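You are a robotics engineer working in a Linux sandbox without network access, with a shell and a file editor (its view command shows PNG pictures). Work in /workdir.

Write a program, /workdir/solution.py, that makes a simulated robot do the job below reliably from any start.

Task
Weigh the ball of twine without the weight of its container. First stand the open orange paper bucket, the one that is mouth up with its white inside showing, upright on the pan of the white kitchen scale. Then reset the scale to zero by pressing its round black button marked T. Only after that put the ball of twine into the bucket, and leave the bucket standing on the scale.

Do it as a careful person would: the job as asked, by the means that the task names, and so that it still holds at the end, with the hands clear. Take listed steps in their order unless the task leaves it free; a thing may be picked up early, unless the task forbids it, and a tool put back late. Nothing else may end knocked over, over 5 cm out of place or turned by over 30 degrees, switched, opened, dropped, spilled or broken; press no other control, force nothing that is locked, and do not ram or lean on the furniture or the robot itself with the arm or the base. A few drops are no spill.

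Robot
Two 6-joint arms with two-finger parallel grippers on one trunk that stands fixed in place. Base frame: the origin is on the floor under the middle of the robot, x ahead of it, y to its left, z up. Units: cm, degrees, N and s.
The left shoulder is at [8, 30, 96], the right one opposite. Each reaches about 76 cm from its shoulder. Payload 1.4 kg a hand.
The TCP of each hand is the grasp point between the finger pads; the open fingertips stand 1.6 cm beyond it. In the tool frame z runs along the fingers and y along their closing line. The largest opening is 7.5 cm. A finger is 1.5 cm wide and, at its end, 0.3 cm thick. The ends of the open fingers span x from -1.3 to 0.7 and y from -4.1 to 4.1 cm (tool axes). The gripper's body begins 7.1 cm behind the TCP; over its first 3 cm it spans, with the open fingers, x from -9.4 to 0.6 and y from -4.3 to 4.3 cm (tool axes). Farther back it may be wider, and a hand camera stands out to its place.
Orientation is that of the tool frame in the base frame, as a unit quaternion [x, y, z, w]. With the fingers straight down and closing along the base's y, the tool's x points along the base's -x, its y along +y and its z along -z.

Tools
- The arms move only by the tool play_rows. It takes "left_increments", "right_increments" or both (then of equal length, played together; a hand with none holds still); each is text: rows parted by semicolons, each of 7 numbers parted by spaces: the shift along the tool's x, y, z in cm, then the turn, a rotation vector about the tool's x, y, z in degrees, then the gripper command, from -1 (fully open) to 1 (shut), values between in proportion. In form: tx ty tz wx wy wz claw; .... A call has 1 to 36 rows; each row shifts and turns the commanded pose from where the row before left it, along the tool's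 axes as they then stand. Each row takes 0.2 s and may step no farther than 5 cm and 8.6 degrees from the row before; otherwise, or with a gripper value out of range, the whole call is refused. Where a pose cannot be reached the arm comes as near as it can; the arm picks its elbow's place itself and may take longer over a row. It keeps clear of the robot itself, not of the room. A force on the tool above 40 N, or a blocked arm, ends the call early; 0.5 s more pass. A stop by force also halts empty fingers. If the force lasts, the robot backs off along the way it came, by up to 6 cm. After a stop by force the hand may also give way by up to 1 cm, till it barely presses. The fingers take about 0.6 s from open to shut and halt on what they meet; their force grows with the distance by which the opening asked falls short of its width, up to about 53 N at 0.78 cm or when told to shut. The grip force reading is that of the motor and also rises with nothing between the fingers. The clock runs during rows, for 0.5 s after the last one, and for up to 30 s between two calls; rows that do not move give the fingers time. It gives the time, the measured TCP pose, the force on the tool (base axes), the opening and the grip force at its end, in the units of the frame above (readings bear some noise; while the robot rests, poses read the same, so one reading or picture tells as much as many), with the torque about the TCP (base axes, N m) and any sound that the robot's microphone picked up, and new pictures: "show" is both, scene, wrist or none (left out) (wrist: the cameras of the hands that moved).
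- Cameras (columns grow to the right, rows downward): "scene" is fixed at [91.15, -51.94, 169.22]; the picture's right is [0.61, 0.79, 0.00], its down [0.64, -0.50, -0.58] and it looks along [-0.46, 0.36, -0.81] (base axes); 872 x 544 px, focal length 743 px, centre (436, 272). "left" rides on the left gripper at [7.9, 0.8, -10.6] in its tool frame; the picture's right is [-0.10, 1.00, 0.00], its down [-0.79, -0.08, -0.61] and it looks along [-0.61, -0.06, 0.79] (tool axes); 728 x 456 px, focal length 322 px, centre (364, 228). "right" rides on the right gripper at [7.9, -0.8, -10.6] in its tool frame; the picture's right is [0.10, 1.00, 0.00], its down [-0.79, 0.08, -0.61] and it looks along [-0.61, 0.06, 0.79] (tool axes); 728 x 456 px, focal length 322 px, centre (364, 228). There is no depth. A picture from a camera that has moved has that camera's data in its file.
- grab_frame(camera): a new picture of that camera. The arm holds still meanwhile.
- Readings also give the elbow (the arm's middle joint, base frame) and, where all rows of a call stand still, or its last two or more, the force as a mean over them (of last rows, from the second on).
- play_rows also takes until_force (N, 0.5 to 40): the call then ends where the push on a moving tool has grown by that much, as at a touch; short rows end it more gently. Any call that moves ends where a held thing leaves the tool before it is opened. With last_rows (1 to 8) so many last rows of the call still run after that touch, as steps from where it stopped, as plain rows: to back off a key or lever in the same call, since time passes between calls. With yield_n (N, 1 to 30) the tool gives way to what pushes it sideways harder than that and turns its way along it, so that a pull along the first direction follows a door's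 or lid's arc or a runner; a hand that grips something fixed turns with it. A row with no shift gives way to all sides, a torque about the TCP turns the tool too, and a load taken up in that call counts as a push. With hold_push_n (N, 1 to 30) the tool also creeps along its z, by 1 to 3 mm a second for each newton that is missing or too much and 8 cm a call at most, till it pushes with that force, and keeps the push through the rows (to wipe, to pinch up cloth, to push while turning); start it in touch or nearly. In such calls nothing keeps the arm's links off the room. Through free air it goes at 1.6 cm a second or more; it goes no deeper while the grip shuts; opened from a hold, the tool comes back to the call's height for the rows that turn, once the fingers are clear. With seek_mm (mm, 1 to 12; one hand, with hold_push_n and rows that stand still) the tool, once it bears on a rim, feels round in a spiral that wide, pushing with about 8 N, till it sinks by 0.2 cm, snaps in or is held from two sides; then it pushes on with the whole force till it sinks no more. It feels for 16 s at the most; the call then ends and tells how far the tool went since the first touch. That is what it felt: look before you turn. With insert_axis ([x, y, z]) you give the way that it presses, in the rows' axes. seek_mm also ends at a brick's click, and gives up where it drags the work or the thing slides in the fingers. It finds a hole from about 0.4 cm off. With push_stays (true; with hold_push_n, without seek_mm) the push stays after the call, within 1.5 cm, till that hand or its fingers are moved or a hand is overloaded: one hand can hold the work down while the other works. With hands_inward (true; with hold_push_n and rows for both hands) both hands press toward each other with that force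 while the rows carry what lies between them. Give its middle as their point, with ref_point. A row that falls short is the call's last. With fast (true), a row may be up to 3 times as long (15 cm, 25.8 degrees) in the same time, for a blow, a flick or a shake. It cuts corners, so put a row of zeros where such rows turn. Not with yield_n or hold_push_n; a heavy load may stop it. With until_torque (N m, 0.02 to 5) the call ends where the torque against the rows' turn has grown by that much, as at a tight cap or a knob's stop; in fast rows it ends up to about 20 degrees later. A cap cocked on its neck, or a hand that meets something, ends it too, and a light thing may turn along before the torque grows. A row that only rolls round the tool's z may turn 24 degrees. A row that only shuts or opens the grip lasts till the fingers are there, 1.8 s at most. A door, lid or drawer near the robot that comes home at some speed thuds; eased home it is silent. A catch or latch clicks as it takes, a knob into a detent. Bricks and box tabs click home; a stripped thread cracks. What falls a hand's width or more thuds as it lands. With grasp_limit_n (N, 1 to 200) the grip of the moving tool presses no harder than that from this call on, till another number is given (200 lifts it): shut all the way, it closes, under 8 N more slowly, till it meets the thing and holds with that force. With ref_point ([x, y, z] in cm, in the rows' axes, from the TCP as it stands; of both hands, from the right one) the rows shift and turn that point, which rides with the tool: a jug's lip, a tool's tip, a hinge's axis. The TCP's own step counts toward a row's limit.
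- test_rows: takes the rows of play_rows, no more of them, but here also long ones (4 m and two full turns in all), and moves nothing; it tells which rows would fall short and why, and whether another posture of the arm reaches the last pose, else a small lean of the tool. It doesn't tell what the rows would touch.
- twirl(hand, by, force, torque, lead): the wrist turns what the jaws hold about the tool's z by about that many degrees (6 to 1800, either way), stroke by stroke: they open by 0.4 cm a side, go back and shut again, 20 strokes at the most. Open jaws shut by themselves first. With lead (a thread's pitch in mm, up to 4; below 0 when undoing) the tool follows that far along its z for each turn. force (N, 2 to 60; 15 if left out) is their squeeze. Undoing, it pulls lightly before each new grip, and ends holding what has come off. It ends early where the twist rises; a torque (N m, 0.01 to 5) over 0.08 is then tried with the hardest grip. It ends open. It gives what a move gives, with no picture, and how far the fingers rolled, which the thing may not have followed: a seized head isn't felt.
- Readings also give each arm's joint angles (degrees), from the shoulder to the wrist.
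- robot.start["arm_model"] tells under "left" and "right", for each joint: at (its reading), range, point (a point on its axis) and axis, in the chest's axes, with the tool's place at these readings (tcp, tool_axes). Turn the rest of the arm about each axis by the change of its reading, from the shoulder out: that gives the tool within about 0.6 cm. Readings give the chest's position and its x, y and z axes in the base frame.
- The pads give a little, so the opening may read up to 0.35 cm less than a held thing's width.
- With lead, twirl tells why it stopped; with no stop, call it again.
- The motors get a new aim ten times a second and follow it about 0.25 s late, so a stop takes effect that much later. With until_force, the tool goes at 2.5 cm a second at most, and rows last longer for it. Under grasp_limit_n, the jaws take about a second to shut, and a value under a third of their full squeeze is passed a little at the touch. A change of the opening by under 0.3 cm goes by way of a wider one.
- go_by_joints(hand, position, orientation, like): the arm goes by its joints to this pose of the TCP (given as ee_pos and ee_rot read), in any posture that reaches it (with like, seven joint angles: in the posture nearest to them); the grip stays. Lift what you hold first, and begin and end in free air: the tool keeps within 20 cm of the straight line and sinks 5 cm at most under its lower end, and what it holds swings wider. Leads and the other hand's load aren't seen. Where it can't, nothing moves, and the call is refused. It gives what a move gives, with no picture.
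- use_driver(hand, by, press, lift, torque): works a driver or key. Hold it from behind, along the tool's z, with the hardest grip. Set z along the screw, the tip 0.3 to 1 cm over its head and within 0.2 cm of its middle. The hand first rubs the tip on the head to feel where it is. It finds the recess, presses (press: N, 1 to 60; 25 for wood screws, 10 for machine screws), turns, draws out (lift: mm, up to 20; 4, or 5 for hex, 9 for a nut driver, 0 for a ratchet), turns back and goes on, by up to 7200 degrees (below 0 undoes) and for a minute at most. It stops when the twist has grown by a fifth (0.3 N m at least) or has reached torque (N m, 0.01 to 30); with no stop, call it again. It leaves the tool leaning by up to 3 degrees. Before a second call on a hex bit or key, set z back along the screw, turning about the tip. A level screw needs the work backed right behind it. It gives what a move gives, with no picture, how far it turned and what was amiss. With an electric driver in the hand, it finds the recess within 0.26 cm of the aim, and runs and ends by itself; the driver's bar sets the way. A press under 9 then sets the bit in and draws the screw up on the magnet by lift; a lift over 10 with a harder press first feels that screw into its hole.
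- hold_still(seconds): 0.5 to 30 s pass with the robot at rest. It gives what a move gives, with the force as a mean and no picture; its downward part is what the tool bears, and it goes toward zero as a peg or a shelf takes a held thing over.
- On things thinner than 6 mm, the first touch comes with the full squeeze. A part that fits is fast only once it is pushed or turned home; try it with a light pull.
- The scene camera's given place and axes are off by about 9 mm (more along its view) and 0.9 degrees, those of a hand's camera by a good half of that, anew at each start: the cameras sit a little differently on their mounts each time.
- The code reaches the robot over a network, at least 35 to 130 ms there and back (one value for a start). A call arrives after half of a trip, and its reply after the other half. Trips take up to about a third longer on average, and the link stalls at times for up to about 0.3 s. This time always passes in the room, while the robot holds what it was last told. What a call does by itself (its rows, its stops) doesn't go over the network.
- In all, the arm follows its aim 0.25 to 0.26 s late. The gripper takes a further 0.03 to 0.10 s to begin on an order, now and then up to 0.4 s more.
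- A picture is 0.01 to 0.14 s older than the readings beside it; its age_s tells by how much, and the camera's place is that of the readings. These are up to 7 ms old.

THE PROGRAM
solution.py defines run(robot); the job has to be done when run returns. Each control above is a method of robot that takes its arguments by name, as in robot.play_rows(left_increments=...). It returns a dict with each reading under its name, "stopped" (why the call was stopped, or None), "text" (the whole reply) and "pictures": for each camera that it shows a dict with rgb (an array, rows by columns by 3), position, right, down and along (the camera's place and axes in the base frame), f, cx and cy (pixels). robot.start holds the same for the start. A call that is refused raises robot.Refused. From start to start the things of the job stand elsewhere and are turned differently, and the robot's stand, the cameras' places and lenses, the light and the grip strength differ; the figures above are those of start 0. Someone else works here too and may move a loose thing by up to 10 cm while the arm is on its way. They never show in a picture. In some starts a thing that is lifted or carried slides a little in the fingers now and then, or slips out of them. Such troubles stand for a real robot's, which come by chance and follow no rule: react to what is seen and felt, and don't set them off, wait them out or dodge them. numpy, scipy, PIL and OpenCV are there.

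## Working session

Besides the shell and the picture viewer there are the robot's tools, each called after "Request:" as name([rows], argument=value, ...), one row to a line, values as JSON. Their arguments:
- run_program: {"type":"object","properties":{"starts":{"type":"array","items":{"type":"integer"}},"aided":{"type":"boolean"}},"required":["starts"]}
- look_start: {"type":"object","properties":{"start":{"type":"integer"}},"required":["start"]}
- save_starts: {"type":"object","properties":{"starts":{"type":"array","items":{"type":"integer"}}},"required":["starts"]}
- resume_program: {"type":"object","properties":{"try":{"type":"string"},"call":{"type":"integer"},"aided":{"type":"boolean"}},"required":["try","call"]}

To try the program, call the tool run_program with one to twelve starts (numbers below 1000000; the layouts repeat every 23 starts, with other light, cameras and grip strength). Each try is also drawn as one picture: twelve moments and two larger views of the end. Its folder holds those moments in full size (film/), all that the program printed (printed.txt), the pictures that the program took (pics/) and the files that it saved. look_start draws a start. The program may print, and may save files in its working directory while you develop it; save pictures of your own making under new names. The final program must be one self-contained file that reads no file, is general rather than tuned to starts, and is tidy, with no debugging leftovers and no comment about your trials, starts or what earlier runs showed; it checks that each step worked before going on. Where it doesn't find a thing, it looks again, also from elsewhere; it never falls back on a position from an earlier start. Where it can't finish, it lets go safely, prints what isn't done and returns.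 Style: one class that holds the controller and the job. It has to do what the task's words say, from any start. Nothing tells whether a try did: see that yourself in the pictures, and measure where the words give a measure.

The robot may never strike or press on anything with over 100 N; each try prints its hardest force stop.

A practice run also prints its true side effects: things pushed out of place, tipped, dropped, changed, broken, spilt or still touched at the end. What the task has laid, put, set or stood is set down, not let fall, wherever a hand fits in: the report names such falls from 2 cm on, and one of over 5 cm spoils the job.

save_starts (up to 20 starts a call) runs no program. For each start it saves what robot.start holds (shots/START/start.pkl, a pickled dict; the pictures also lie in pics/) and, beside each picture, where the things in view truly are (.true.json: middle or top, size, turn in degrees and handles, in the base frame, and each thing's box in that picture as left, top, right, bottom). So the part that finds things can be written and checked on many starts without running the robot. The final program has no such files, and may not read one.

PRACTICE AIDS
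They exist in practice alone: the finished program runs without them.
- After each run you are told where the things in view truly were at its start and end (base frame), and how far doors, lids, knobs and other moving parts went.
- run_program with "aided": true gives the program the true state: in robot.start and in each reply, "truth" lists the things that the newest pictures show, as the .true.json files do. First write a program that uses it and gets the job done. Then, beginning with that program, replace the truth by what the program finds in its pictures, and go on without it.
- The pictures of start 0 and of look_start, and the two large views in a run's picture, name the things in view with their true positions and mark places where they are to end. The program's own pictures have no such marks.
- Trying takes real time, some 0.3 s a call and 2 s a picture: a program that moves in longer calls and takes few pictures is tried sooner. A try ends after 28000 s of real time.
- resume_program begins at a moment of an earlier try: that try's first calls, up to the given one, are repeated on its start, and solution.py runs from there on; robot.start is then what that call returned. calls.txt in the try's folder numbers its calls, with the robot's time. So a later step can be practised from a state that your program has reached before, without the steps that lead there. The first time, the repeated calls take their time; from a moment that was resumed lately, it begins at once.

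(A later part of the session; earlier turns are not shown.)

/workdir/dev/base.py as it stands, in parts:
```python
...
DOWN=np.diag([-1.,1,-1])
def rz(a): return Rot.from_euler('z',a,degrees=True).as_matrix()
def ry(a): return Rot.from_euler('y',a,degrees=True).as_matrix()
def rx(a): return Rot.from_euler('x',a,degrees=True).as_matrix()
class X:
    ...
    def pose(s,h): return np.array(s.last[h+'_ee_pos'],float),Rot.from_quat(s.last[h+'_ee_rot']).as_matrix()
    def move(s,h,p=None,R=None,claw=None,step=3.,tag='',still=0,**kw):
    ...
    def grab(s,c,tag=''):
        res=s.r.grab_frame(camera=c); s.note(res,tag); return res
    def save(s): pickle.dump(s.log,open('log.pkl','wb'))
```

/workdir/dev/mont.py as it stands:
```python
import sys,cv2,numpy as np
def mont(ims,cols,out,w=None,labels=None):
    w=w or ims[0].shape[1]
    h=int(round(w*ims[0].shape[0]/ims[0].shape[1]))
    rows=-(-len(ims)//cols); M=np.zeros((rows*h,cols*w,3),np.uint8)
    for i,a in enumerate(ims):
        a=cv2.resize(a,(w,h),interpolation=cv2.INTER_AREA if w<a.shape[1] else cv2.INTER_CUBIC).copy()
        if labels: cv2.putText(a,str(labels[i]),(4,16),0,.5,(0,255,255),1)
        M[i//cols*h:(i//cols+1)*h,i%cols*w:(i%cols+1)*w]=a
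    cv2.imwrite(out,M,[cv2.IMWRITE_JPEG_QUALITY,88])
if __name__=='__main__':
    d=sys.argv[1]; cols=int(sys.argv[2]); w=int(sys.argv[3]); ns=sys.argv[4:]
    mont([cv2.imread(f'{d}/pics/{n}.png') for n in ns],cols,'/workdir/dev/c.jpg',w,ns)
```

View /workdir/dev/c.jpg

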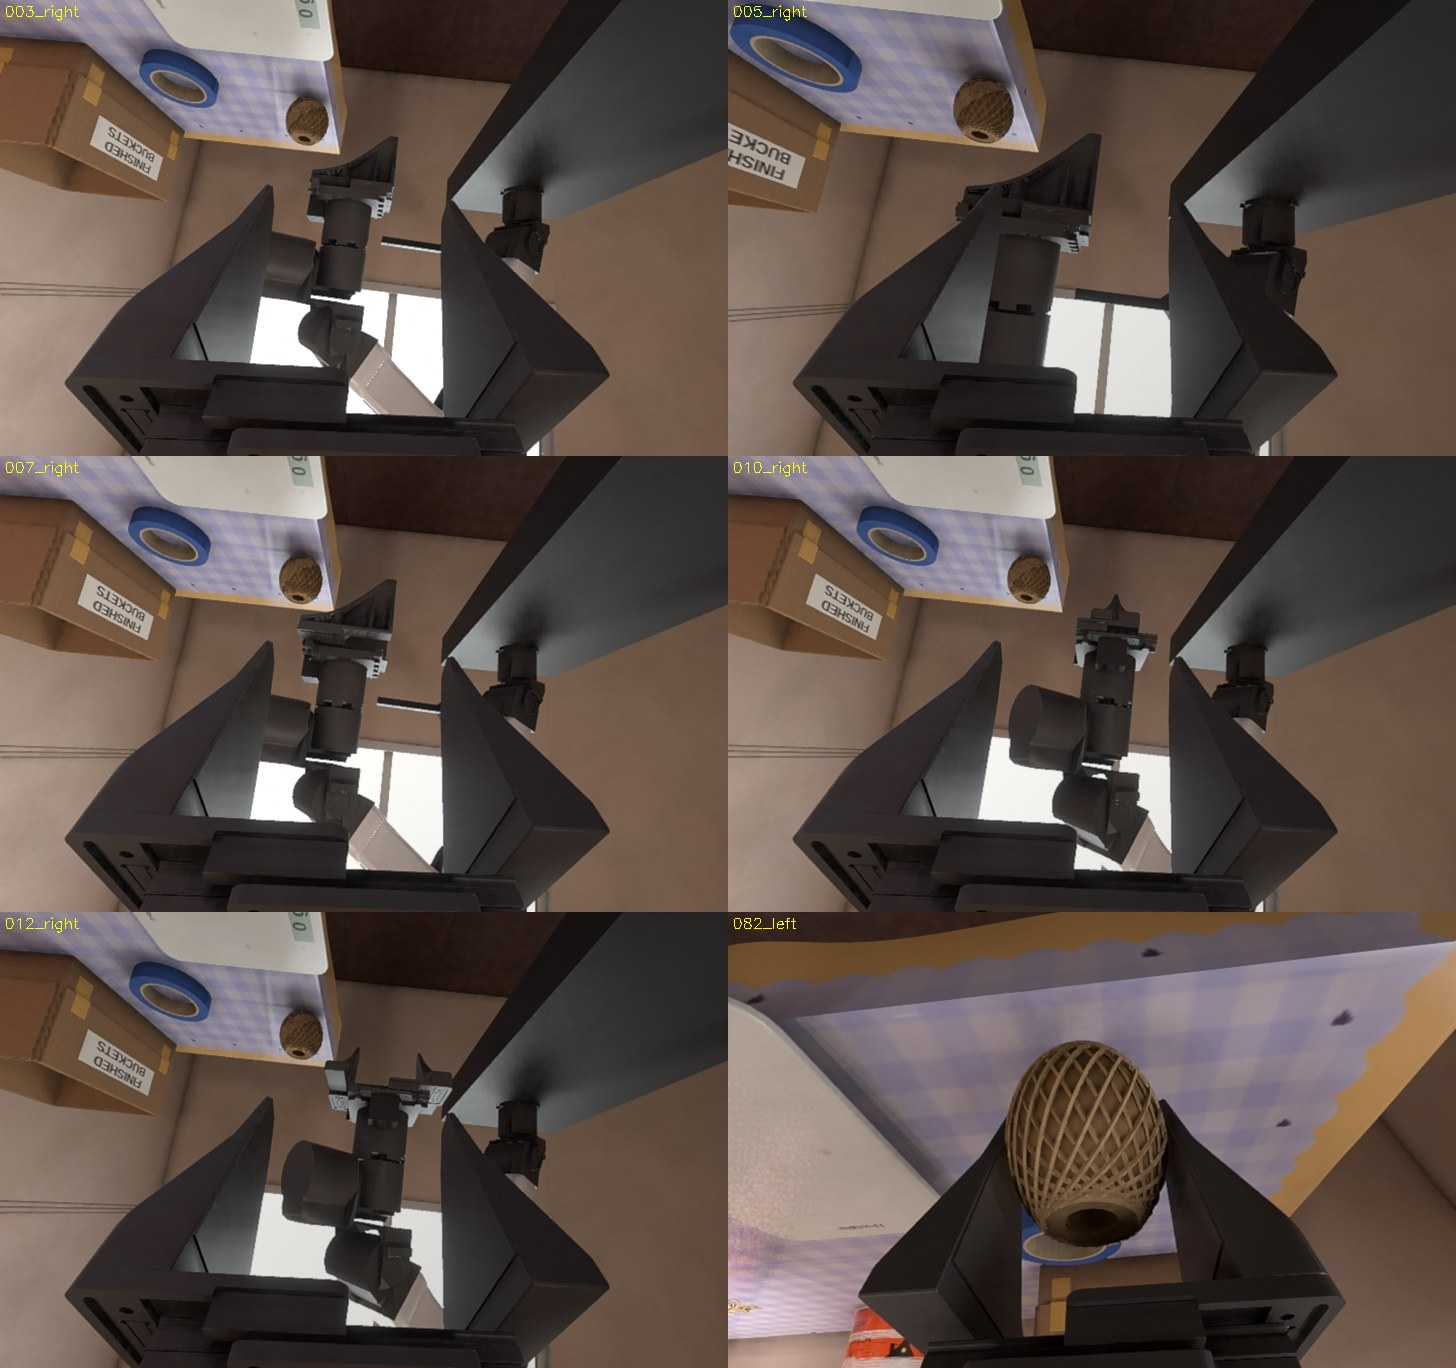

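```bash
cd /workdir
cat > dev/e3.py <<'E'
def unit(v): return v/np.linalg.norm(v)
def aim(head,tilt,roll=0,lean=0): return rz(head)@rx(lean)@ry(-tilt)@DOWN@rz(roll)
def dirv(a): return np.array([np.cos(np.radians(a)),np.sin(np.radians(a)),0])
Z=np.array([0,0,1.])
class Y(X):
    def __init__(s,robot):
        super().__init__(robot); s.arm={}; s.mount={}
        for h in('left','right'):
            m=robot.start['arm_model'][h]; P=np.array(m['point'])+robot.start['chest position']; A=np.array(m['axis']); T=np.array(m['tool_axes']).T
            tcp=np.array(m['tcp'])+robot.start['chest position']
            W=P[6]+A[6]*((P[5]-P[6])@A[6]); out=np.cross(A[1],Z)
            el=lambda v:np.degrees(np.arctan2(v[2],v@out))
            s.arm[h]=dict(base=P[0],sh=np.array([(P[1]-P[0])@out,P[1][2]]),W=T.T@(W-tcp),L=[np.linalg.norm(P[3]-P[1]),np.linalg.norm(P[4]-P[3]),np.linalg.norm(W-P[4])],q4=m['at'][4]-el(P[4]-P[3])+el(W-P[4]))
            c=robot.start['pictures'][h]; p,R=s.pose(h)
            s.mount[h]=(R.T@(c['position']-p),R.T@np.array([c['right'],c['down'],c['along']]).T)
        print(s.arm,s.mount)
    def heading(s,h,p):
        v=p-s.arm[h]['base']; return np.degrees(np.arctan2(v[1],v[0]))
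    def slack(s,h,p,R):
        a=s.arm[h]; W=p+R@a['W']; v=W-a['base']; r=np.hypot(*v[:2]); out=np.array([v[0],v[1],0])/r; side=np.cross(Z,out)
        z=R[:,2]; d=unit(np.array([z@out,z[2]])); w=np.array([r,W[2]])-a['L'][2]*d-a['sh']; D=np.linalg.norm(w)
        l1,l2=a['L'][:2]
        if D>l1+l2-.01: return -10-(D-l1-l2)
        if D<12: return -10
        fore=np.degrees(np.arctan2(w[1],w[0])-np.arccos((D*D+l2*l2-l1*l1)/(2*D*l2)))
        q4=a['q4']+fore-np.degrees(np.arctan2(d[1],d[0]))
        q5=np.degrees(np.arcsin(z@side)); y0=unit(side-z*(z@side)); q6=np.degrees(np.arccos(np.clip(y0@R[:,1],-1,1)))
        return min(88-abs(q4),70-abs(q5),118-q6,4*(l1+l2-D))
    def settle(s,h,p,n=2,tol=.15):
        for k in range(n):
            e=np.array(p)-s.pose(h)[0]
            if np.abs(e).max()<tol: break
            s.move(h,s.cmd[h][0]+e,tag='corr')
    def T(s,n): return np.array(s.truth[n]['centre'])
    def rep(s,n): t=s.truth[n]; print('    ',n,t['centre'],t.get('tilt'),t.get('now',''))
    def viewpose(s,h,target,dist,row=-18,zmin=97,heads=(0,)):
        best=None; cp,cR=s.mount[h]
        ray=cR@np.array([0,np.sin(np.radians(row)),np.cos(np.radians(row))])
        for dh in heads:
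          for t in range(-10,65,5):
            for dd in (0,4,8,12):
                R=aim(s.heading(h,target)+dh,t); p=target-R@(cp+ray*(dist+dd))
                c=t+dd+abs(dh)*.2+10*max(0,zmin-p[2])+10*max(0,5-s.slack(h,p,R))
                if best is None or c<best[0]: best=(c,p,R,t,dd)
        print('view',h,best[0],best[3:],best[1].round(1)); return best[1:3]
    def rimpose(s,c,head,tilt,side):
        return c+side*dirv(head+90)*8.15+Z*(14.4-2.2),aim(head,tilt,0,-7*side)
    def rimplan(s,a,b):
        best=None
        for side in(-1,1):
            for t in range(15,65,5):
                cost=t+(5 if side>0 else 0); hs=[]
                for c in(a,b):
                    o=[]
                    for dh in range(-60,61,10):
                        hd=s.heading('right',c)+dh; p,R=s.rimpose(c,hd,t,side)
                        sl=min(s.slack('right',p,R),s.slack('right',p+Z*6,R))
                        o.append((5*max(0,6-sl)+.1*abs(dh),hd,dh,sl))
                    o=min(o); cost+=o[0]; hs.append(o[1:])
                if best is None or cost<best[0]: best=(cost,side,t,hs)
        print('rimplan',best); return best[1],best[2],best[3][0][0],best[3][1][0]
    def tiltfor(s,h,pts,lo=10):
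        for t in range(lo,70,5):
            if all(s.slack(h,p,aim(s.heading(h,p),t))>4 for p in pts): break
        return t
def run(robot):
    x=Y(robot)
    try: job(x)
    finally: x.save()
def job(x):
    BK,SC,BT,BL='blank bucket','kitchen scale','kitchen scale tare button','ball of twine'
    for h in('left','right'): x.move(h,x.cmd[h][0]+Z*9,tag='up',show='both' if h=='right' else 'wrist')
    S=x.T(SC)+Z*.9; ax=dirv(x.truth[SC]['yaw']+90)
    x.move('left',*x.viewpose('left',S+Z*3,36),tag='obs',show='wrist')
    K=x.T(BK)-Z*7.2
    x.move('right',*x.viewpose('right',K+Z*9,32),tag='lookb',show='both')
    K=x.T(BK)-Z*7.2; G=S+1.5*ax
    side,t,h1,h2=x.rimplan(K,G)
    p,R=x.rimpose(K,h1,t,side)
    x.move('right',p+Z*6.5,R,claw=-.6,tag='pre',show='both')
    K=x.T(BK)-Z*7.2; p,R=x.rimpose(K,h1,t,side)
    x.move('right',p+Z*6,R,tag='pre')
    x.move('right',p,R,step=1.5,tag='in'); x.settle('right',p,1,.3); x.grab('right','in'); x.rep(BK)
    x.move('right',claw=1,still=2,tag='shut',grasp_limit_n=20,show='wrist'); x.rep(BK)
    x.move('right',p+Z*4.8,R,step=1,tag='lift',show='both'); x.rep(BK)
    S=x.T(SC)+Z*.9; ax=dirv(x.truth[SC]['yaw']+90); G=S+1.5*ax
    p,R=x.rimpose(G,h2,t,side)
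    x.move('right',p+Z*3,R,step=1.5,tag='carry',show='both'); x.grab('left','carry'); x.rep(BK); print('    goal',G)
    e=G-x.T(BK); e[2]=0
    x.move('right',x.cmd['right'][0]+e,tag='align',show='wrist'); x.rep(BK)
    x.move('right',x.cmd['right'][0]-Z*(x.T(BK)[2]-7.2-G[2]+.9),step=.6,tag='down',show='wrist'); x.rep(BK)
    x.move('right',claw=-.4,still=2,tag='open',show='wrist'); x.rep(BK)
    x.move('right',x.cmd['right'][0]+Z*6,step=1.5,tag='out',show='wrist'); x.grab('left','placed'); x.rep(BK)
    Bt=x.T(BT)+Z*.2; hd=x.heading('right',Bt)
    roll=80 if x.r.start['t']==0 else -80
    for t in range(20,70,5):
        R=aim(hd,t,roll); p=Bt-1.6*R[:,2]
        if min(x.slack('right',p,R),x.slack('right',p-R[:,2]*8+Z*10,R))>4: break
    print('press tilt',t)
    x.move('right',p-R[:,2]*10+Z*8,R,claw=1,tag='hover',show='both')
    x.move('right',p-R[:,2]*5,R,tag='hover',show='wrist')
    x.move('right',p+Z*1.5,R,tag='hover'); x.settle('right',p+Z*1.5); x.grab('right','hover')
    for k in range(5):
        r=x.move('right',x.cmd['right'][0]-Z*.7,tag='press',show='wrist' if k in(2,4) else 'none'); x.rep(BT)
        print([l for l in r['text'].split('\n') if not l.startswith(('left','right','chest','t:'))])
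    x.move('right',p+Z*2,R,tag='off'); x.rep(BT)
    x.move('right',p-R[:,2]*10+Z*4,R,tag='off',show='both'); x.grab('left','tared'); x.rep(BK)
    x.move('right',[30,-30,98],aim(0,10),tag='park')
    B=x.T(BL)
    x.move('left',*x.viewpose('left',B,26,zmin=96,row=-14),claw=1,tag='lookball',show='both')
    B=x.T(BL); top=B+Z*3.6; t=x.tiltfor('left',[top+Z*8,top]); R=aim(x.heading('left',B),t); p=top-1.6*R[:,2]
    x.move('left',p+Z*5,R,tag='over',show='wrist')
    B=x.T(BL); top=B+Z*3.6; p=top-1.6*R[:,2]
    x.move('left',p+Z*1.5,R,tag='over'); x.settle('left',p+Z*1.5); x.grab('left','over')
    x.move('left',x.cmd['left'][0]-Z*3.5,step=.7,tag='in',show='wrist'); print('   depth',(p-x.pose('left')[0]).round(2))
    x.move('left',claw=.4,still=1,tag='spread')
    x.move('left',p+Z*3,step=1,tag='lift',show='wrist'); x.rep(BL)
    off=R.T@(x.T(BL)-x.pose('left')[0])
    K=x.T(BK)-Z*7.2
    t2=x.tiltfor('left',[K+Z*24.5],t); R2=aim(x.heading('left',K),t2); print('tilts',t,t2)
    hi=K+Z*(14.4+3.7+2.2)-R2@off
    mid=x.cmd['left'][0].copy(); mid[2]=hi[2]
    x.move('left',mid,aim(x.heading('left',B),t2),step=2,tag='raise',show='wrist'); x.rep(BL)
    x.move('left',hi,R2,step=2,tag='carry',show='both'); x.rep(BL)
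    x.move('left',K+Z*(1.1+3.6+3)-R2@off,step=1.5,tag='lower',show='wrist'); x.rep(BL); x.rep(BK)
    for k in range(5):
        x.move('left',x.cmd['left'][0]-Z*.9,tag='lower'); x.rep(BL)
    x.move('left',claw=1,still=2,tag='release',show='wrist'); x.rep(BL)
    x.move('left',hi,step=1.5,tag='out',show='both'); x.rep(BL); x.rep(BK)
    x.move('left',*x.viewpose('left',K+Z*3,36),claw=-1,tag='obs',show='both')
E
cat dev/base.py dev/e3.py > solution.py
```

```text
(no output)
```

Request:
run_program(starts=[7], aided=true)

```text
start 7: the program ran to its end; ended at 79 s after 52 calls; force stops 2, the hardest at 40 N; side effects: ball of twine was let fall 3 cm into its place; picture: runs/005_start7/film.png
truly, at the start (base frame, cm): blank bucket middle [67.3, -17.2, 82.2], turned -104.0 degrees; kitchen scale middle [60.0, 9.5, 75.9], turned -90.0 degrees; kitchen scale tare button middle [51.4, 4.0, 76.9], slid to -0.0 (shut 0.0, open 0.2); ball of twine middle [60.4, 33.5, 78.6], turned 99.0 degrees; masking tape middle [75.5, 26.5, 76.2], turned -90.0 degrees
truly, at the end (base frame, cm): blank bucket middle [62.6, 9.0, 84.0], turned -85.0 degrees; kitchen scale middle [60.0, 9.5, 75.9], turned -90.0 degrees; kitchen scale tare button middle [51.4, 4.0, 76.9], slid to -0.0 (shut 0.0, open 0.2); ball of twine middle [65.0, 9.8, 81.3], turned 72.0 degrees; masking tape middle [75.5, 26.5, 76.2], turned -90.0 degrees
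truly, parts that move: kitchen scale tare button slides from 0 (shut) to 2 (open) mm: -0 at the start, -0 to -0 on the way, -0 at the end; work lamp switch turns from -8 (shut) to 8 (open) degrees: 8 at the start, 8 to 8 on the way, 8 at the end
 1.9] gap 0.01 41.5 None 
corr left t 51.9 cmd [59.97 33.1  84.21] err [-0.21  0.37  0.99] rot [-0.4 -0.6  0.1] F [4.4, 1.2, 1.7] gap 0.01 41.3 None 
in left t 53.7 cmd [59.97 33.1  80.71] err [0.17 0.29 1.41] rot [-0.3 -1.4  0.1] F [0.1, -0.2, 2.2] gap 0.01 41.5 None 
   depth [-0.41  0.07  1.53]
spread left t 59.5 cmd [59.97 33.1  80.71] err [0.21 0.24 1.4 ] rot [-0.3 -1.5  0.3] F [-1.3, 0.7, 3.4] gap 0.04 0.0 None 
lift left t 61.4 cmd [59.73 33.46 86.65] err [-0.92  0.03 -1.4 ] rot [-0.4  2.   0.6] F [-0.3, -0.2, -3.6] gap 0.06 0.1 None 
     ball of twine [58.8, 33.4, 81.6] 4 
tilts 25 50
raise left t 63.4 cmd [ 59.73  33.46 100.41] err [-0.76  0.08 -1.27] rot [-0.6  2.6  0.4] F [10.1, -0.1, 0.8] gap 0.07 0.0 None 
     ball of twine [60.4, 33.5, 96.1] 21 
carry left t 66.5 cmd [ 61.69  10.1  100.41] err [-0.65  0.58 -0.21] rot [0.3 1.2 0.8] F [-11.5, 4.6, -6.0] gap 0.07 0.1 None 
     ball of twine [62.5, 10.1, 97.1] 22 
lower left t 69.0 cmd [61.69 10.1  87.81] err [-0.66  0.46  0.17] rot [0.2 1.2 0.8] F [-0.1, -0.8, 1.4] gap 0.08 0.0 None 
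     ball of twine [62.4, 10.0, 84.9] 22 
     blank bucket [63.1, 9.5, 84.0] 0 
lower left t 69.9 cmd [61.69 10.1  86.91] err [-0.57  0.46  0.23] rot [0.1 1.1 0.8] F [1.0, -0.9, 1.3] gap 0.09 0.1 None 
     ball of twine [62.5, 10.0, 84.1] 22 
lower left t 70.7 cmd [61.69 10.1  86.01] err [-0.28  0.33  0.61] rot [-0.1  0.5  0.7] F [-0.5, -0.6, 1.8] gap 0.09 0.1 None 
     ball of twine [62.8, 9.9, 83.7] 23 
lower left t 71.5 cmd [61.69 10.1  85.11] err [0.01 0.27 1.3 ] rot [-0.3 -0.5  0.8] F [-0.2, 0.5, 3.3] gap 0.11 0.1 None 
     ball of twine [63.1, 9.8, 83.5] 24 
lower left t 72.4 cmd [61.69 10.1  84.21] err [0.4  0.07 2.3 ] rot [-0.8 -2.   0.8] F [-0.1, -0.1, 5.4] gap 0.12 0.0 None 
     ball of twine [63.7, 9.6, 83.7] 26 
lower left t 73.2 cmd [61.69 10.1  83.31] err [ 0.79 -0.07  3.32] rot [-1.3 -3.4  0.7] F [-2.0, 0.3, 7.4] gap 0.12 0.1 None 
     ball of twine [64.1, 9.5, 83.9] 27 
release left t 74.5 cmd [61.69 10.1  83.31] err [ 0.92 -0.1   3.41] rot [-1.3 -4.1  0.6] F [-4.0, 1.8, 5.8] gap 0.0 44.6 None 
     ball of twine [65.7, 9.5, 81.3] 0 
out left t 77.5 cmd [ 61.69  10.1  100.41] err [-0.09  0.35 -0.63] rot [0.3 0.7 0.6] F [-0.4, 1.3, -2.2] gap 0.0 45.1 None 
     ball of twine [65.0, 9.8, 81.3] 0 
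     blank bucket [62.6, 9.0, 84.0] 0 
view left 25.0 (25, 0) [50.4 14.4 99.2]
obs left t 79.2 cmd [50.4  14.41 99.2 ] err [-0.19  0.23 -0.26] rot [0.1 0.4 0.5] F [-6.4, 1.8, -3.7] gap 7.47 0.1 None
```

```bash
cd /workdir; cut -c1-230 runs/005_start7/printed.txt | grep -v corr | tail -n +3 | head -62;  ls runs/005_start7/pics | grep png | sed 's/.png//' | tr '\n' ' '
```

```text
       [-0.00174163, -0.61188783,  0.7909234 ]])), 'right': (array([  7.76720247,  -0.8098654 , -10.59934827]), array([[ 9.65823014e-02, -7.88360597e-01, -6.07611114e-01],
       [ 9.95322458e-01,  7.65391970e-02,  5.89642389e-02],
       [ 1.80960628e-04, -6.10414401e-01,  7.91987501e-01]]))}
up left t 1.3 cmd [39.67 29.94 97.58] err [-0.13 -0.02 -0.63] rot [ 0.1  0.8 -0.1] F [2.5, -0.6, -0.7] gap 7.49 0.0 None 
up right t 2.5 cmd [ 39.87 -30.    97.47] err [-0.17 -0.06 -0.48] rot [-0.1  0.9  0. ] F [-1.9, 0.6, -2.3] gap 7.49 0.1 None 
view left 20.0 (20, 0) [ 49.   14.  100.3]
obs left t 4.6 cmd [ 49.02  14.02 100.31] err [-0.22  0.09  0.29] rot [-0.1  0.   0.3] F [-3.9, 1.7, -0.9] gap 7.49 0.2 None 
view right 30.0 (30, 0) [ 55.3 -19.9  99.5]
lookb right t 6.8 cmd [ 55.3  -19.94  99.46] err [-0.29 -0.19  0.21] rot [ 0.1  0.1 -0.1] F [-12.4, -3.0, -5.3] gap 7.49 0.0 None 
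rimplan (57.0, -1, 55, [(np.float64(11.805241664480507), 0, np.float64(19.53389748106602)), (np.float64(15.451633476353258), -20, np.float64(9.199430241413808))])
pre right t 9.0 cmd [ 68.97 -25.18  93.7 ] err [-0.32  0.11  0.18] rot [-0.2  0.3  0.3] F [-14.1, 0.5, -1.2] gap 6.0 0.0 None 
pre right t 10.3 cmd [ 77.77 -24.18  93.2 ] err [-3.47 -0.47  1.58] rot [-0.1 -2.   0.4] F [-5.8, -0.8, 1.1] gap 6.0 0.1 None [('right hand out of reach, approached as far as the arm can', 'row 2 (row 2: the arm is stretched; shor
in right t 11.7 cmd [ 77.77 -24.18  87.2 ] err [-3.96 -0.38 -0.89] rot [0.1 1.1 0.3] F [17.9, -0.3, -1.9] gap 6.0 0.0 None 
     blank bucket [73.8, -17.1, 82.2] 0 
shut right t 15.1 cmd [ 81.72 -23.8   88.09] err [-7.08 -0.6  -2.21] rot [ 1.8  2.3 -0. ] F [-5.7, -0.3, -4.8] gap 3.63 12.3 stopped in row 1 (right hand): the force on the tool passed its limit at 40 N (the readings are from afte
     blank bucket [70.8, -15.4, 82.7] 5 
lift right t 16.2 cmd [ 77.77 -24.18  92.  ] err [-3.13  0.03 -5.5 ] rot [ 3.3  2.  -0.2] F [0.7, 0.1, -0.8] gap 3.51 15.3 stopped in row 2 (right hand): the force on the tool passed its limit at 40 N (the readings are from after 
     blank bucket [70.7, -15.8, 82.6] 4 
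carry right t 20.9 cmd [63.67  1.64 92.  ] err [ 0.29 -0.72  1.43] rot [1.5 1.3 0.2] F [-6.8, -4.0, -3.3] gap 3.3 17.0 None 
     blank bucket [60.8, 6.7, 87.4] 16 
    goal [61.5  9.5 76.8]
align right t 21.9 cmd [64.37  4.44 92.  ] err [ 0.64 -0.44  3.92] rot [ 2.9 -1.1  0.2] F [-12.3, -7.5, -2.4] gap 3.3 16.8 None 
     blank bucket [61.4, 9.5, 88.2] 16 
down right t 24.4 cmd [64.37  4.44 86.9 ] err [ 0.99 -0.02  3.64] rot [ 3.7 -1.  -0.3] F [10.8, 5.4, 1.9] gap 3.36 20.1 None 
     blank bucket [62.4, 11.0, 85.1] 11 
open right t 26.7 cmd [64.37  4.44 86.9 ] err [1.05 0.07 3.49] rot [ 4.5 -1.  -0.3] F [4.7, 3.3, 0.3] gap 5.25 0.0 None 
     blank bucket [63.1, 9.5, 84.0] 0 
out right t 28.2 cmd [64.37  4.44 92.9 ] err [ 0.48 -0.49  3.67] rot [ 3.2 -0.7 -0.4] F [-4.6, -3.3, -0.4] gap 5.25 0.2 None 
     blank bucket [63.1, 9.5, 84.0] 0 
press tilt 20
hover right t 31.1 cmd [48.22  1.62 96.  ] err [ 0.43 -0.41  2.43] rot [1.6 0.3 0.1] F [1.9, 3.1, 0.9] gap 1.36 0.0 None 
hover right t 32.8 cmd [49.59  2.65 83.3 ] err [0.63 0.   3.62] rot [ 2.4 -0.6  0.2] F [-0.6, 0.3, 1.4] gap 0.03 23.2 None 
hover right t 33.8 cmd [50.96  3.67 80.1 ] err [ 0.32 -0.27  3.14] rot [1.9 0.3 0.1] F [-9.5, -5.5, 0.5] gap 0.03 23.4 None 
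press right t 36.7 cmd [50.23  3.59 75.7 ] err [0.5  0.06 3.63] rot [2.1 0.3 0.2] F [3.1, 0.5, 3.5] gap 0.03 23.4 None 
     kitchen scale tare button [51.4, 4.0, 76.9] None -0.0
['stops so far: 2, the hardest at 40 N']
press right t 37.5 cmd [50.23  3.59 75.  ] err [0.51 0.07 4.25] rot [2.1 0.3 0.2] F [3.2, 0.6, 6.7] gap 0.03 23.4 None 
     kitchen scale tare button [51.4, 4.0, 76.9] None -0.0
['stops so far: 2, the hardest at 40 N']
press right t 38.4 cmd [50.23  3.59 74.3 ] err [0.49 0.1  4.88] rot [2.1 0.4 0.2] F [2.9, -0.2, 8.8] gap 0.03 23.3 None 
     kitchen scale tare button [51.4, 4.0, 76.9] None -0.0
['stops so far: 2, the hardest at 40 N']
press right t 39.2 cmd [50.23  3.59 73.6 ] err [0.5  0.06 5.53] rot [2.3 0.4 0.1] F [2.1, -1.4, 10.5] gap 0.03 23.2 None 
     kitchen scale tare button [51.4, 4.0, 76.9] None -0.0
['stops so far: 2, the hardest at 40 N']
press right t 40.1 cmd [50.23  3.59 72.9 ] err [0.5  0.06 6.18] rot [2.6 0.5 0.1] F [0.3, -2.8, 12.6] gap 0.03 23.3 None 
     kitchen scale tare button [51.4, 4.0, 76.9] None -0.0
['stops so far: 2, the hardest at 40 N']
off right t 41.4 cmd [50.96  3.67 80.6 ] err [-0.14 -0.19  1.58] rot [1.6 1.8 0.1] F [2.9, 0.3, -2.9] gap 0.03 23.6 None 
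     kitchen scale tare button [51.4, 4.0, 76.9] None -0.0
off right t 42.8 cmd [48.22  1.62 92.  ] err [ 0.05 -0.25  1.58] rot [1.5 1.6 0. ] F [-4.4, -2.0, -2.7] gap 0.03 23.0 None 
     blank bucket [63.1, 9.5, 84.0] 0 
park right t 46.2 cmd [ 30. -30.  98.] err [ 0.68 -0.4   1.67] rot [ 2.5  0.5 -0. ] F [4.1, 1.1, 1.9] gap 0.03 23.2 None 
view left 23.0 (15, 8) [49.6 33.3 97. ]
lookball left t 48.3 cmd [49.6  33.3  97.01] err [-0.4   0.02  0.41] rot [-0.1 -0.2  0.7] F [-8.1, -0.5, -2.4] gap 0.01 41.2 None 
over left t 50.0 cmd [59.73 33.46 88.65] err [-0.59  0.36  0.59] rot [-0.3  0.3  0.3] F [-12.8, 0.3, -1.3] gap 0.01 41.3 None 
over left t 51.0 cmd [59.73 33.46 85.15] err [-0.25  0.35  0.94] rot [-0.2 -0.4  0.1] F [4.5, 1.3, 1.9] gap 0.01 41.5 None 
in left t 53.7 cmd [59.97 33.1  80.71] err [0.17 0.29 1.41] rot [-0.3 -1.4  0.1] F [0.1, -0.2, 2.2] gap 0.01 41.5 None 
   depth [-0.41  0.07  1.53]
spread left t 59.5 cmd [59.97 33.1  80.71] err [0.21 0.24 1.4 ] rot [-0.3 -1.5  0.3] F [-1.3, 0.7, 3.4] gap 0.04 0.0 None 
lift left t 61.4 cmd [59.73 33.46 86.65] err [-0.92  0.03 -1.4 ] rot [-0.4  2.   0.6] F [-0.3, -0.2, -3.6] gap 0.06 0.1 None 
     ball of twine [58.8, 33.4, 81.6] 4 
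000_left 000_right 000_scene 001_left 002_right 002_scene 003_left 004_right 004_scene 005_right 005_scene 009_right 010_right 012_right 012_scene 013_right 013_scene 014_left 015_right 016_right 017_right 019_right 020_left 021_right 021_scene 022_right 026_right 030_right 032_right 034_right 034_scene 035_left 037_left 037_scene 038_left 041_left 042_left 046_left 047_left 048_left 048_scene 049_left 056_left 057_left 057_scene 058_left 058_scene 
```

View /workdir/runs/005_start7/film.png

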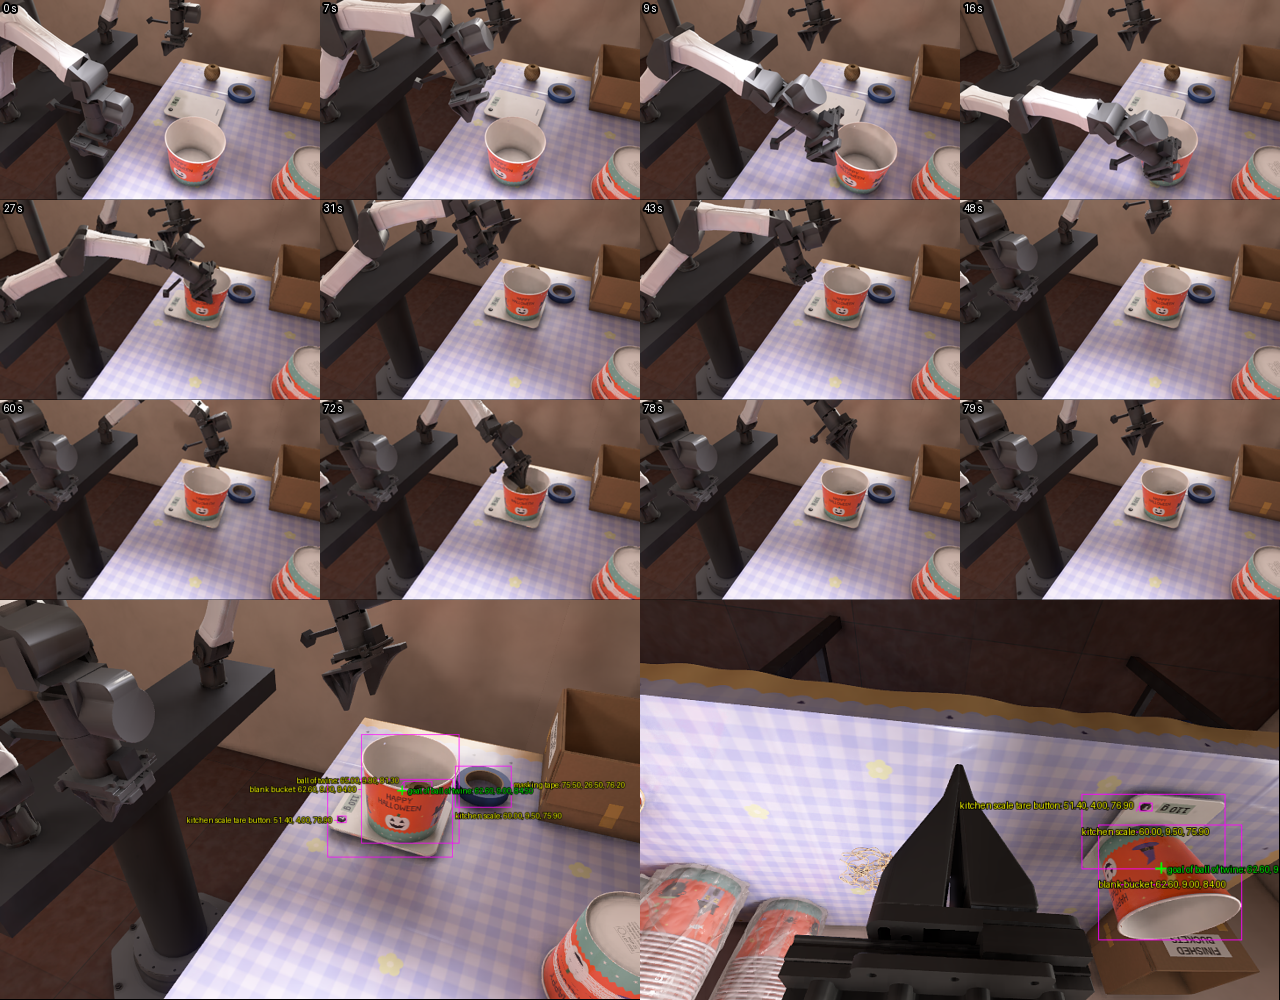

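```bash
cd /workdir; python3 - <<'E'
import pickle
L=pickle.load(open('runs/005_start7/log.pkl','rb'))
for tag,r in L[2:9]:
    b=[t for t in r.get('truth',[]) if t['name']=='blank bucket']
    print(tag,r.get('right_ee_pos'),b and (b[0]['centre'],b[0]['tilt'],b[0]['yaw']))
E
python3 dev/mont.py runs/005_start7 3 600 004_right 005_right 005_scene 003_left 020_left 021_right 026_right 030_right 034_right 048_left 056_left 058_left
```

```text
up [39.7, -30.06, 96.99] ([67.3, -17.2, 82.2], 0, -104.0)
obs [39.71, -30.07, 97.01] ([67.3, -17.2, 82.2], 0, -104.0)
lookb [55.01, -20.13, 99.67] ([67.3, -17.2, 82.2], 0, -104.0)
pre [68.65, -25.07, 93.88] ([76.1, -16.2, 82.2], 0, -102.0)
pre [74.3, -24.65, 94.78] ([76.1, -16.2, 82.2], 0, -102.0)
in [73.81, -24.56, 86.31] ([74.8, -16.8, 83.3], 11, -98.0)
corr [75.85, -24.5, 90.1] ([73.8, -17.1, 82.2], 0, -95.0)
```

View /workdir/dev/c.jpg

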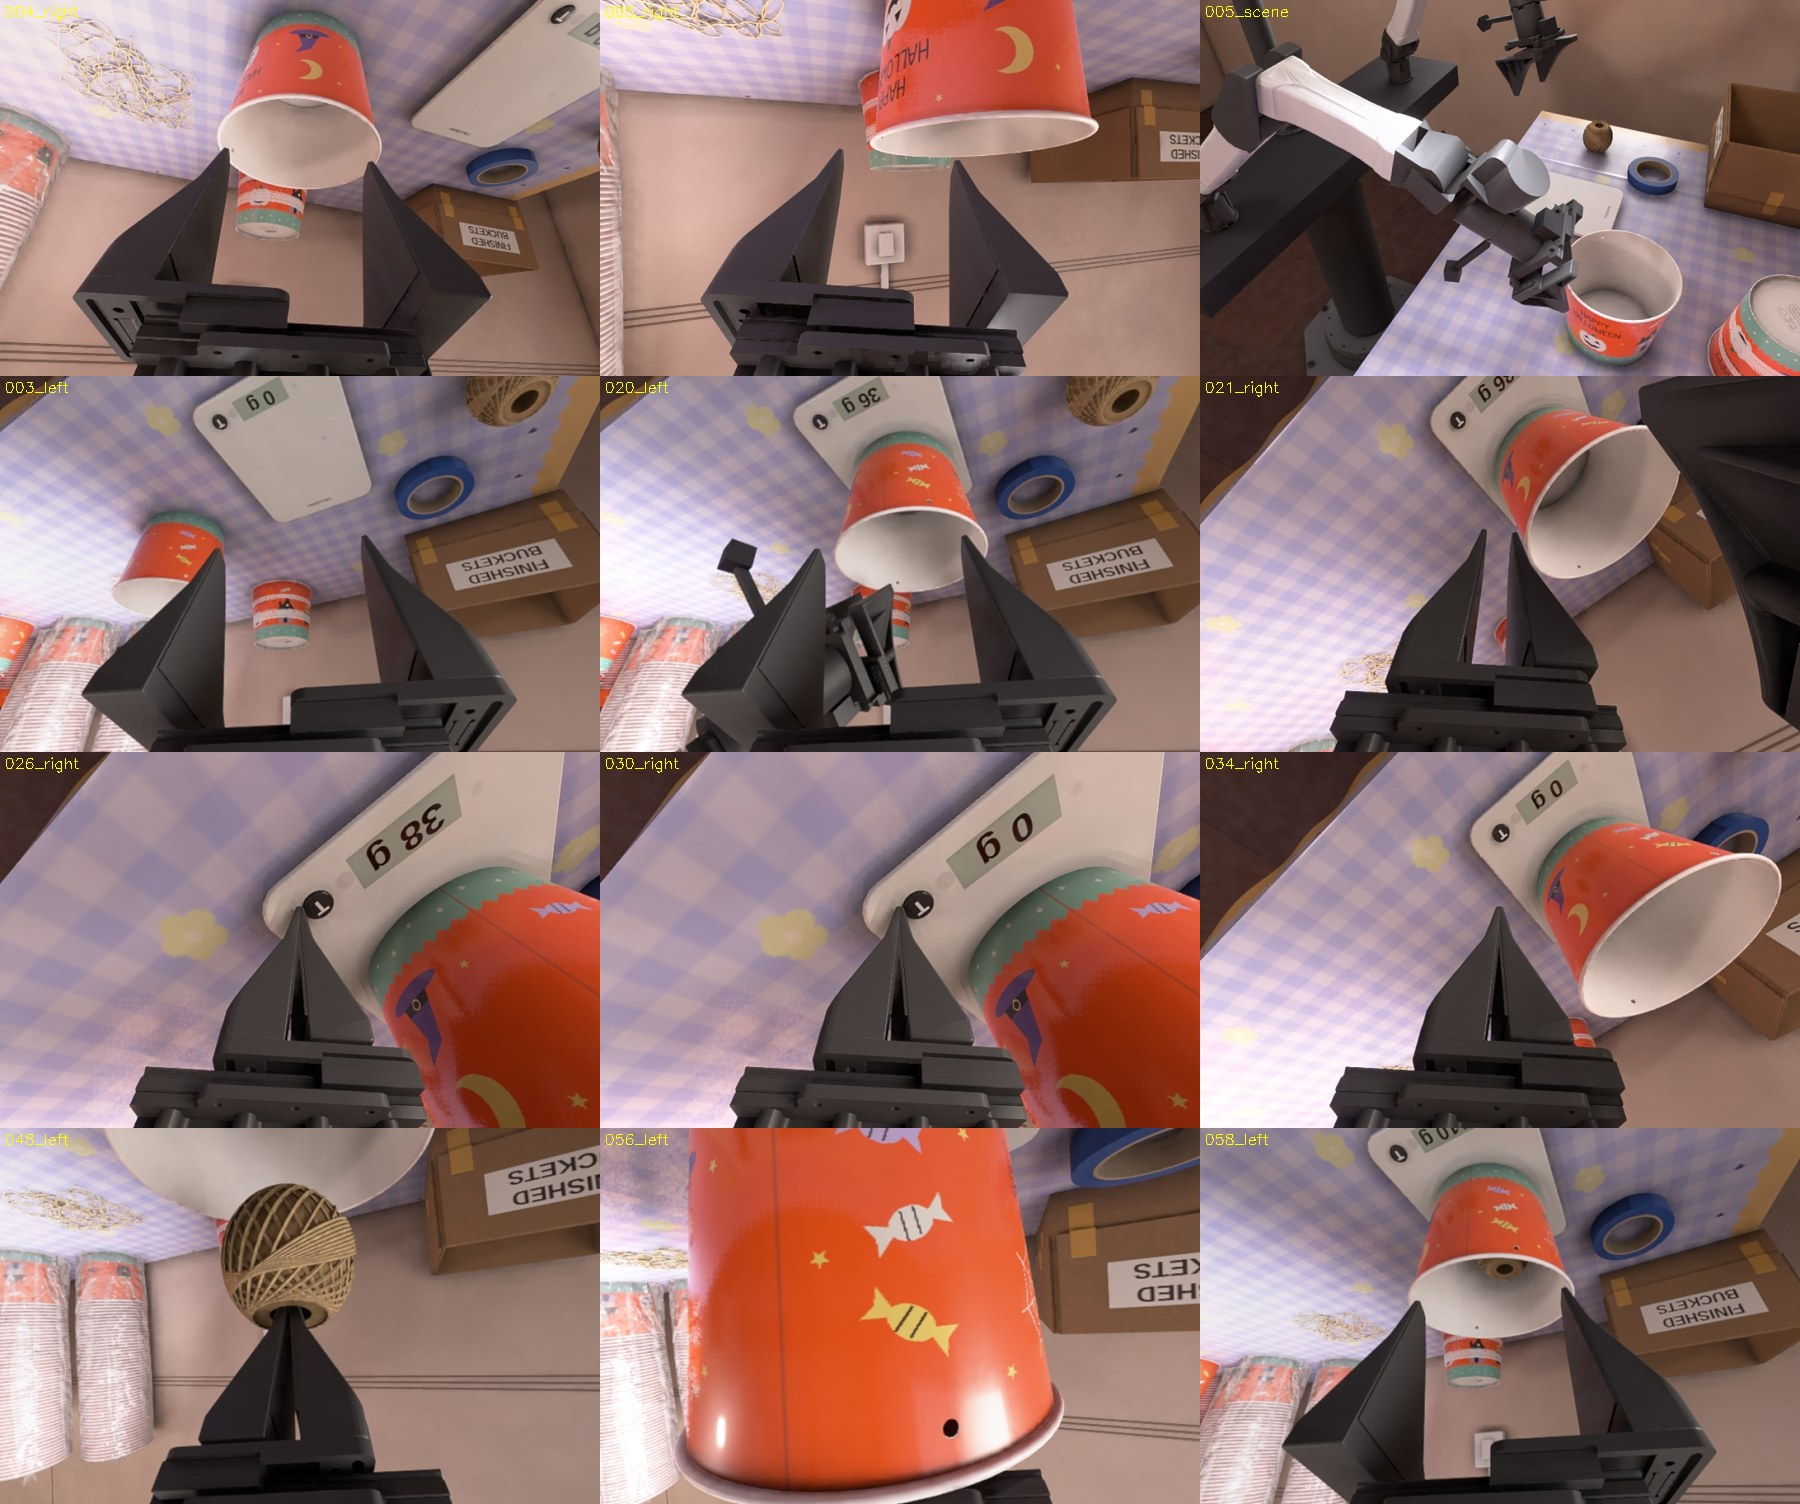

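```bash
cd /workdir
python3 - <<'E'
s=open('dev/e3.py').read()
s=s[:s.index('def job(x)')].replace("        print(s.arm,s.mount)\n","")
open('dev/y.py','w').write(s)
E
cat > dev/e4.py <<'E'
def job(x):
    BK='blank bucket'
    x.move('right',x.cmd['right'][0]+Z*9,tag='up')
    for (t,dh,side,d,lean) in [(25,0,-1,2.2,0),(40,-40,-1,2.2,0),(50,-40,-1,2.2,0),(50,-40,-1,1.2,0),(58,-40,-1,1.2,0),(40,40,1,1.8,0),(10,-85,-1,1.8,0),(35,-60,-1,1.5,18)]:
        print('===',t,dh,side,d,lean)
        for k in range(2):
            K=x.T(BK)-Z*7.2; hd=x.heading('right',K)+dh
            p=K+side*dirv(hd+90)*8.2+Z*(14.4-d); R=aim(hd,t,0,-(7+lean)*side)
            x.move('right',p+Z*6.5,R,claw=-.3,tag='pre',show='wrist' if k else 'none')
        x.move('right',p-Z*.3,R,step=1.5,tag='in'); x.settle('right',p,1,.3); x.rep(BK)
        x.move('right',claw=1,still=2,tag='shut',grasp_limit_n=20); x.rep(BK)
        x.move('right',p+Z*4.8,R,step=1,tag='lift',show='both'); x.rep(BK)
        x.move('right',p-Z*.5,R,step=1,tag='down'); x.rep(BK)
        x.move('right',claw=-.3,still=2,tag='open'); x.rep(BK)
        x.move('right',p+Z*8,R,step=1.5,tag='out'); x.rep(BK)
E
cat dev/base.py dev/y.py dev/e4.py > solution.py
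```

```text
(no output)
```

Request:
run_program(starts=[1], aided=true)

```text
start 1: the program ran to its end; ended at 130 s after 71 calls; force stops 0; side effects: none; picture: runs/006_start1/film.png
truly, at the start (base frame, cm): blank bucket middle [56.3, -23.5, 82.2], turned 4.0 degrees; kitchen scale middle [50.1, 5.0, 75.9], turned -90.0 degrees; kitchen scale tare button middle [41.5, -0.5, 76.9], slid to -0.0 (shut 0.0, open 0.2); ball of twine middle [44.9, 26.3, 78.6], turned -101.0 degrees; masking tape middle [65.6, 22.0, 76.2], turned -90.0 degrees; twine length middle [77.9, -36.8, 75.1]; twine length middle [78.0, -38.6, 75.4]; twine length middle [76.5, -44.3, 75.3]; twine length middle [77.1, -44.4, 75.6]; twine length middle [77.2, -43.8, 75.1]; twine length middle [79.7, -40.5, 75.4]; twine length middle [80.4, -38.5, 75.2]; twine length middle [78.9, -47.1, 75.2]
truly, at the end (base frame, cm): blank bucket middle [65.8, -23.4, 82.2], turned 27.0 degrees; kitchen scale middle [50.1, 5.0, 75.9], turned -90.0 degrees; kitchen scale tare button middle [41.5, -0.5, 76.9], slid to -0.0 (shut 0.0, open 0.2); ball of twine middle [44.9, 26.3, 78.6], turned -101.0 degrees; masking tape middle [65.6, 22.0, 76.2], turned -90.0 degrees; twine length middle [76.5, -44.3, 75.3]; twine length middle [77.9, -36.8, 75.1]; twine length middle [78.0, -38.6, 75.4]; twine length middle [77.1, -44.4, 75.6]; twine length middle [77.2, -43.8, 75.1]; twine length middle [79.7, -40.5, 75.4]; twine length middle [80.4, -38.5, 75.2]; twine length middle [78.9, -47.1, 75.2]; twine length middle [81.5, -41.9, 75.6]; twine length middle [81.7, -39.0, 75.2]; twine length middle [83.8, -39.8, 75.3]
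truly, parts that move: kitchen scale tare button slides from 0 (shut) to 2 (open) mm: -0 at the start, -0 to -0 on the way, -0 at the end
.2 -0.2  0.5] F [4.9, -0.4, 1.2] gap 4.89 0.1 None 
corr right t 103.0 cmd [ 49.15 -30.64  86.91] err [-0.4  -0.27  0.64] rot [-0.2  0.   0.3] F [-4.5, -0.2, 1.6] gap 4.89 0.0 None 
     blank bucket [57.1, -30.2, 82.2] 0 
shut right t 107.5 cmd [ 49.15 -30.64  86.91] err [-0.32 -0.28  0.46] rot [-0.1 -0.2 -0.3] F [-2.5, -0.8, -0.6] gap 0.35 20.3 None 
     blank bucket [57.1, -31.1, 82.3] 1 
lift right t 109.3 cmd [ 48.93 -30.88  92.4 ] err [-0.67 -0.17 -0.9 ] rot [ 0.1  1.4 -0.4] F [1.1, 0.4, -2.0] gap 0.35 20.2 None 
     blank bucket [56.3, -31.0, 86.1] 1 
down right t 111.1 cmd [ 48.93 -30.88  87.1 ] err [-0.46 -0.21  0.53] rot [-0.1 -0.  -0.4] F [0.6, 0.8, 1.7] gap 0.35 19.6 None 
     blank bucket [56.7, -31.1, 82.5] 1 
open right t 112.7 cmd [ 48.93 -30.88  87.1 ] err [-0.31 -0.21  0.55] rot [-0.1 -0.5 -0.1] F [-1.6, 0.3, 1.2] gap 4.85 0.1 None 
     blank bucket [56.8, -31.0, 82.2] 0 
out right t 114.4 cmd [ 48.93 -30.88  95.6 ] err [-0.43 -0.23 -0.68] rot [ 0.2  1.3 -0.2] F [-0.4, 0.1, -2.6] gap 4.85 0.1 None 
     blank bucket [56.8, -31.0, 82.2] 0 
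=== 35 -60 -1 1.5 18
pre right t 116.0 cmd [ 49.62 -34.96  94.4 ] err [-0.38  0.02 -0.03] rot [ 0.4  0.4 -0.4] F [5.7, 1.2, 1.1] gap 4.85 0.0 None 
pre right t 116.8 cmd [ 49.62 -34.96  94.4 ] err [-0.39  0.02 -0.05] rot [ 0.4  0.4 -0.4] F [4.0, 0.7, 1.2] gap 4.85 0.1 None 
in right t 118.5 cmd [ 49.62 -34.96  87.6 ] err [-0.12 -0.18  0.63] rot [ 0.2 -0.5 -0.2] F [1.0, 1.2, 3.4] gap 4.85 0.1 None 
corr right t 119.3 cmd [ 49.74 -34.77  87.27] err [-0.2  -0.19  0.6 ] rot [ 0.1 -0.4  0.1] F [3.3, -0.6, 1.5] gap 4.85 0.0 None 
     blank bucket [56.8, -31.0, 82.2] 0 
shut right t 123.3 cmd [ 49.74 -34.77  87.27] err [-0.3  -0.27  0.37] rot [-0.1 -0.3 -0.1] F [1.1, -0.5, 1.3] gap 0.0 21.0 None 
     blank bucket [65.8, -23.4, 82.2] 0 
lift right t 125.0 cmd [ 49.62 -34.96  92.7 ] err [-0.53 -0.15 -0.57] rot [ 0.   0.7 -0.2] F [0.5, -0.5, -2.6] gap 0.0 20.7 None 
     blank bucket [65.8, -23.4, 82.2] 0 
down right t 126.9 cmd [ 49.62 -34.96  87.4 ] err [-0.29 -0.17  0.6 ] rot [-0.  -0.5 -0.1] F [0.5, -0.9, 3.1] gap 0.0 20.5 None 
     blank bucket [65.8, -23.4, 82.2] 0 
open right t 128.4 cmd [ 49.62 -34.96  87.4 ] err [-0.29 -0.17  0.5 ] rot [-0.1 -0.4 -0.1] F [-1.2, -0.6, 1.9] gap 4.87 0.2 None 
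     blank bucket [65.8, -23.4, 82.2] 0 
out right t 130.2 cmd [ 49.62 -34.96  95.9 ] err [-0.32 -0.17 -0.55] rot [ 0.1  0.8 -0.1] F [-1.0, 0.9, -2.7] gap 4.87 0.2 None 
     blank bucket [65.8, -23.4, 82.2] 0
```

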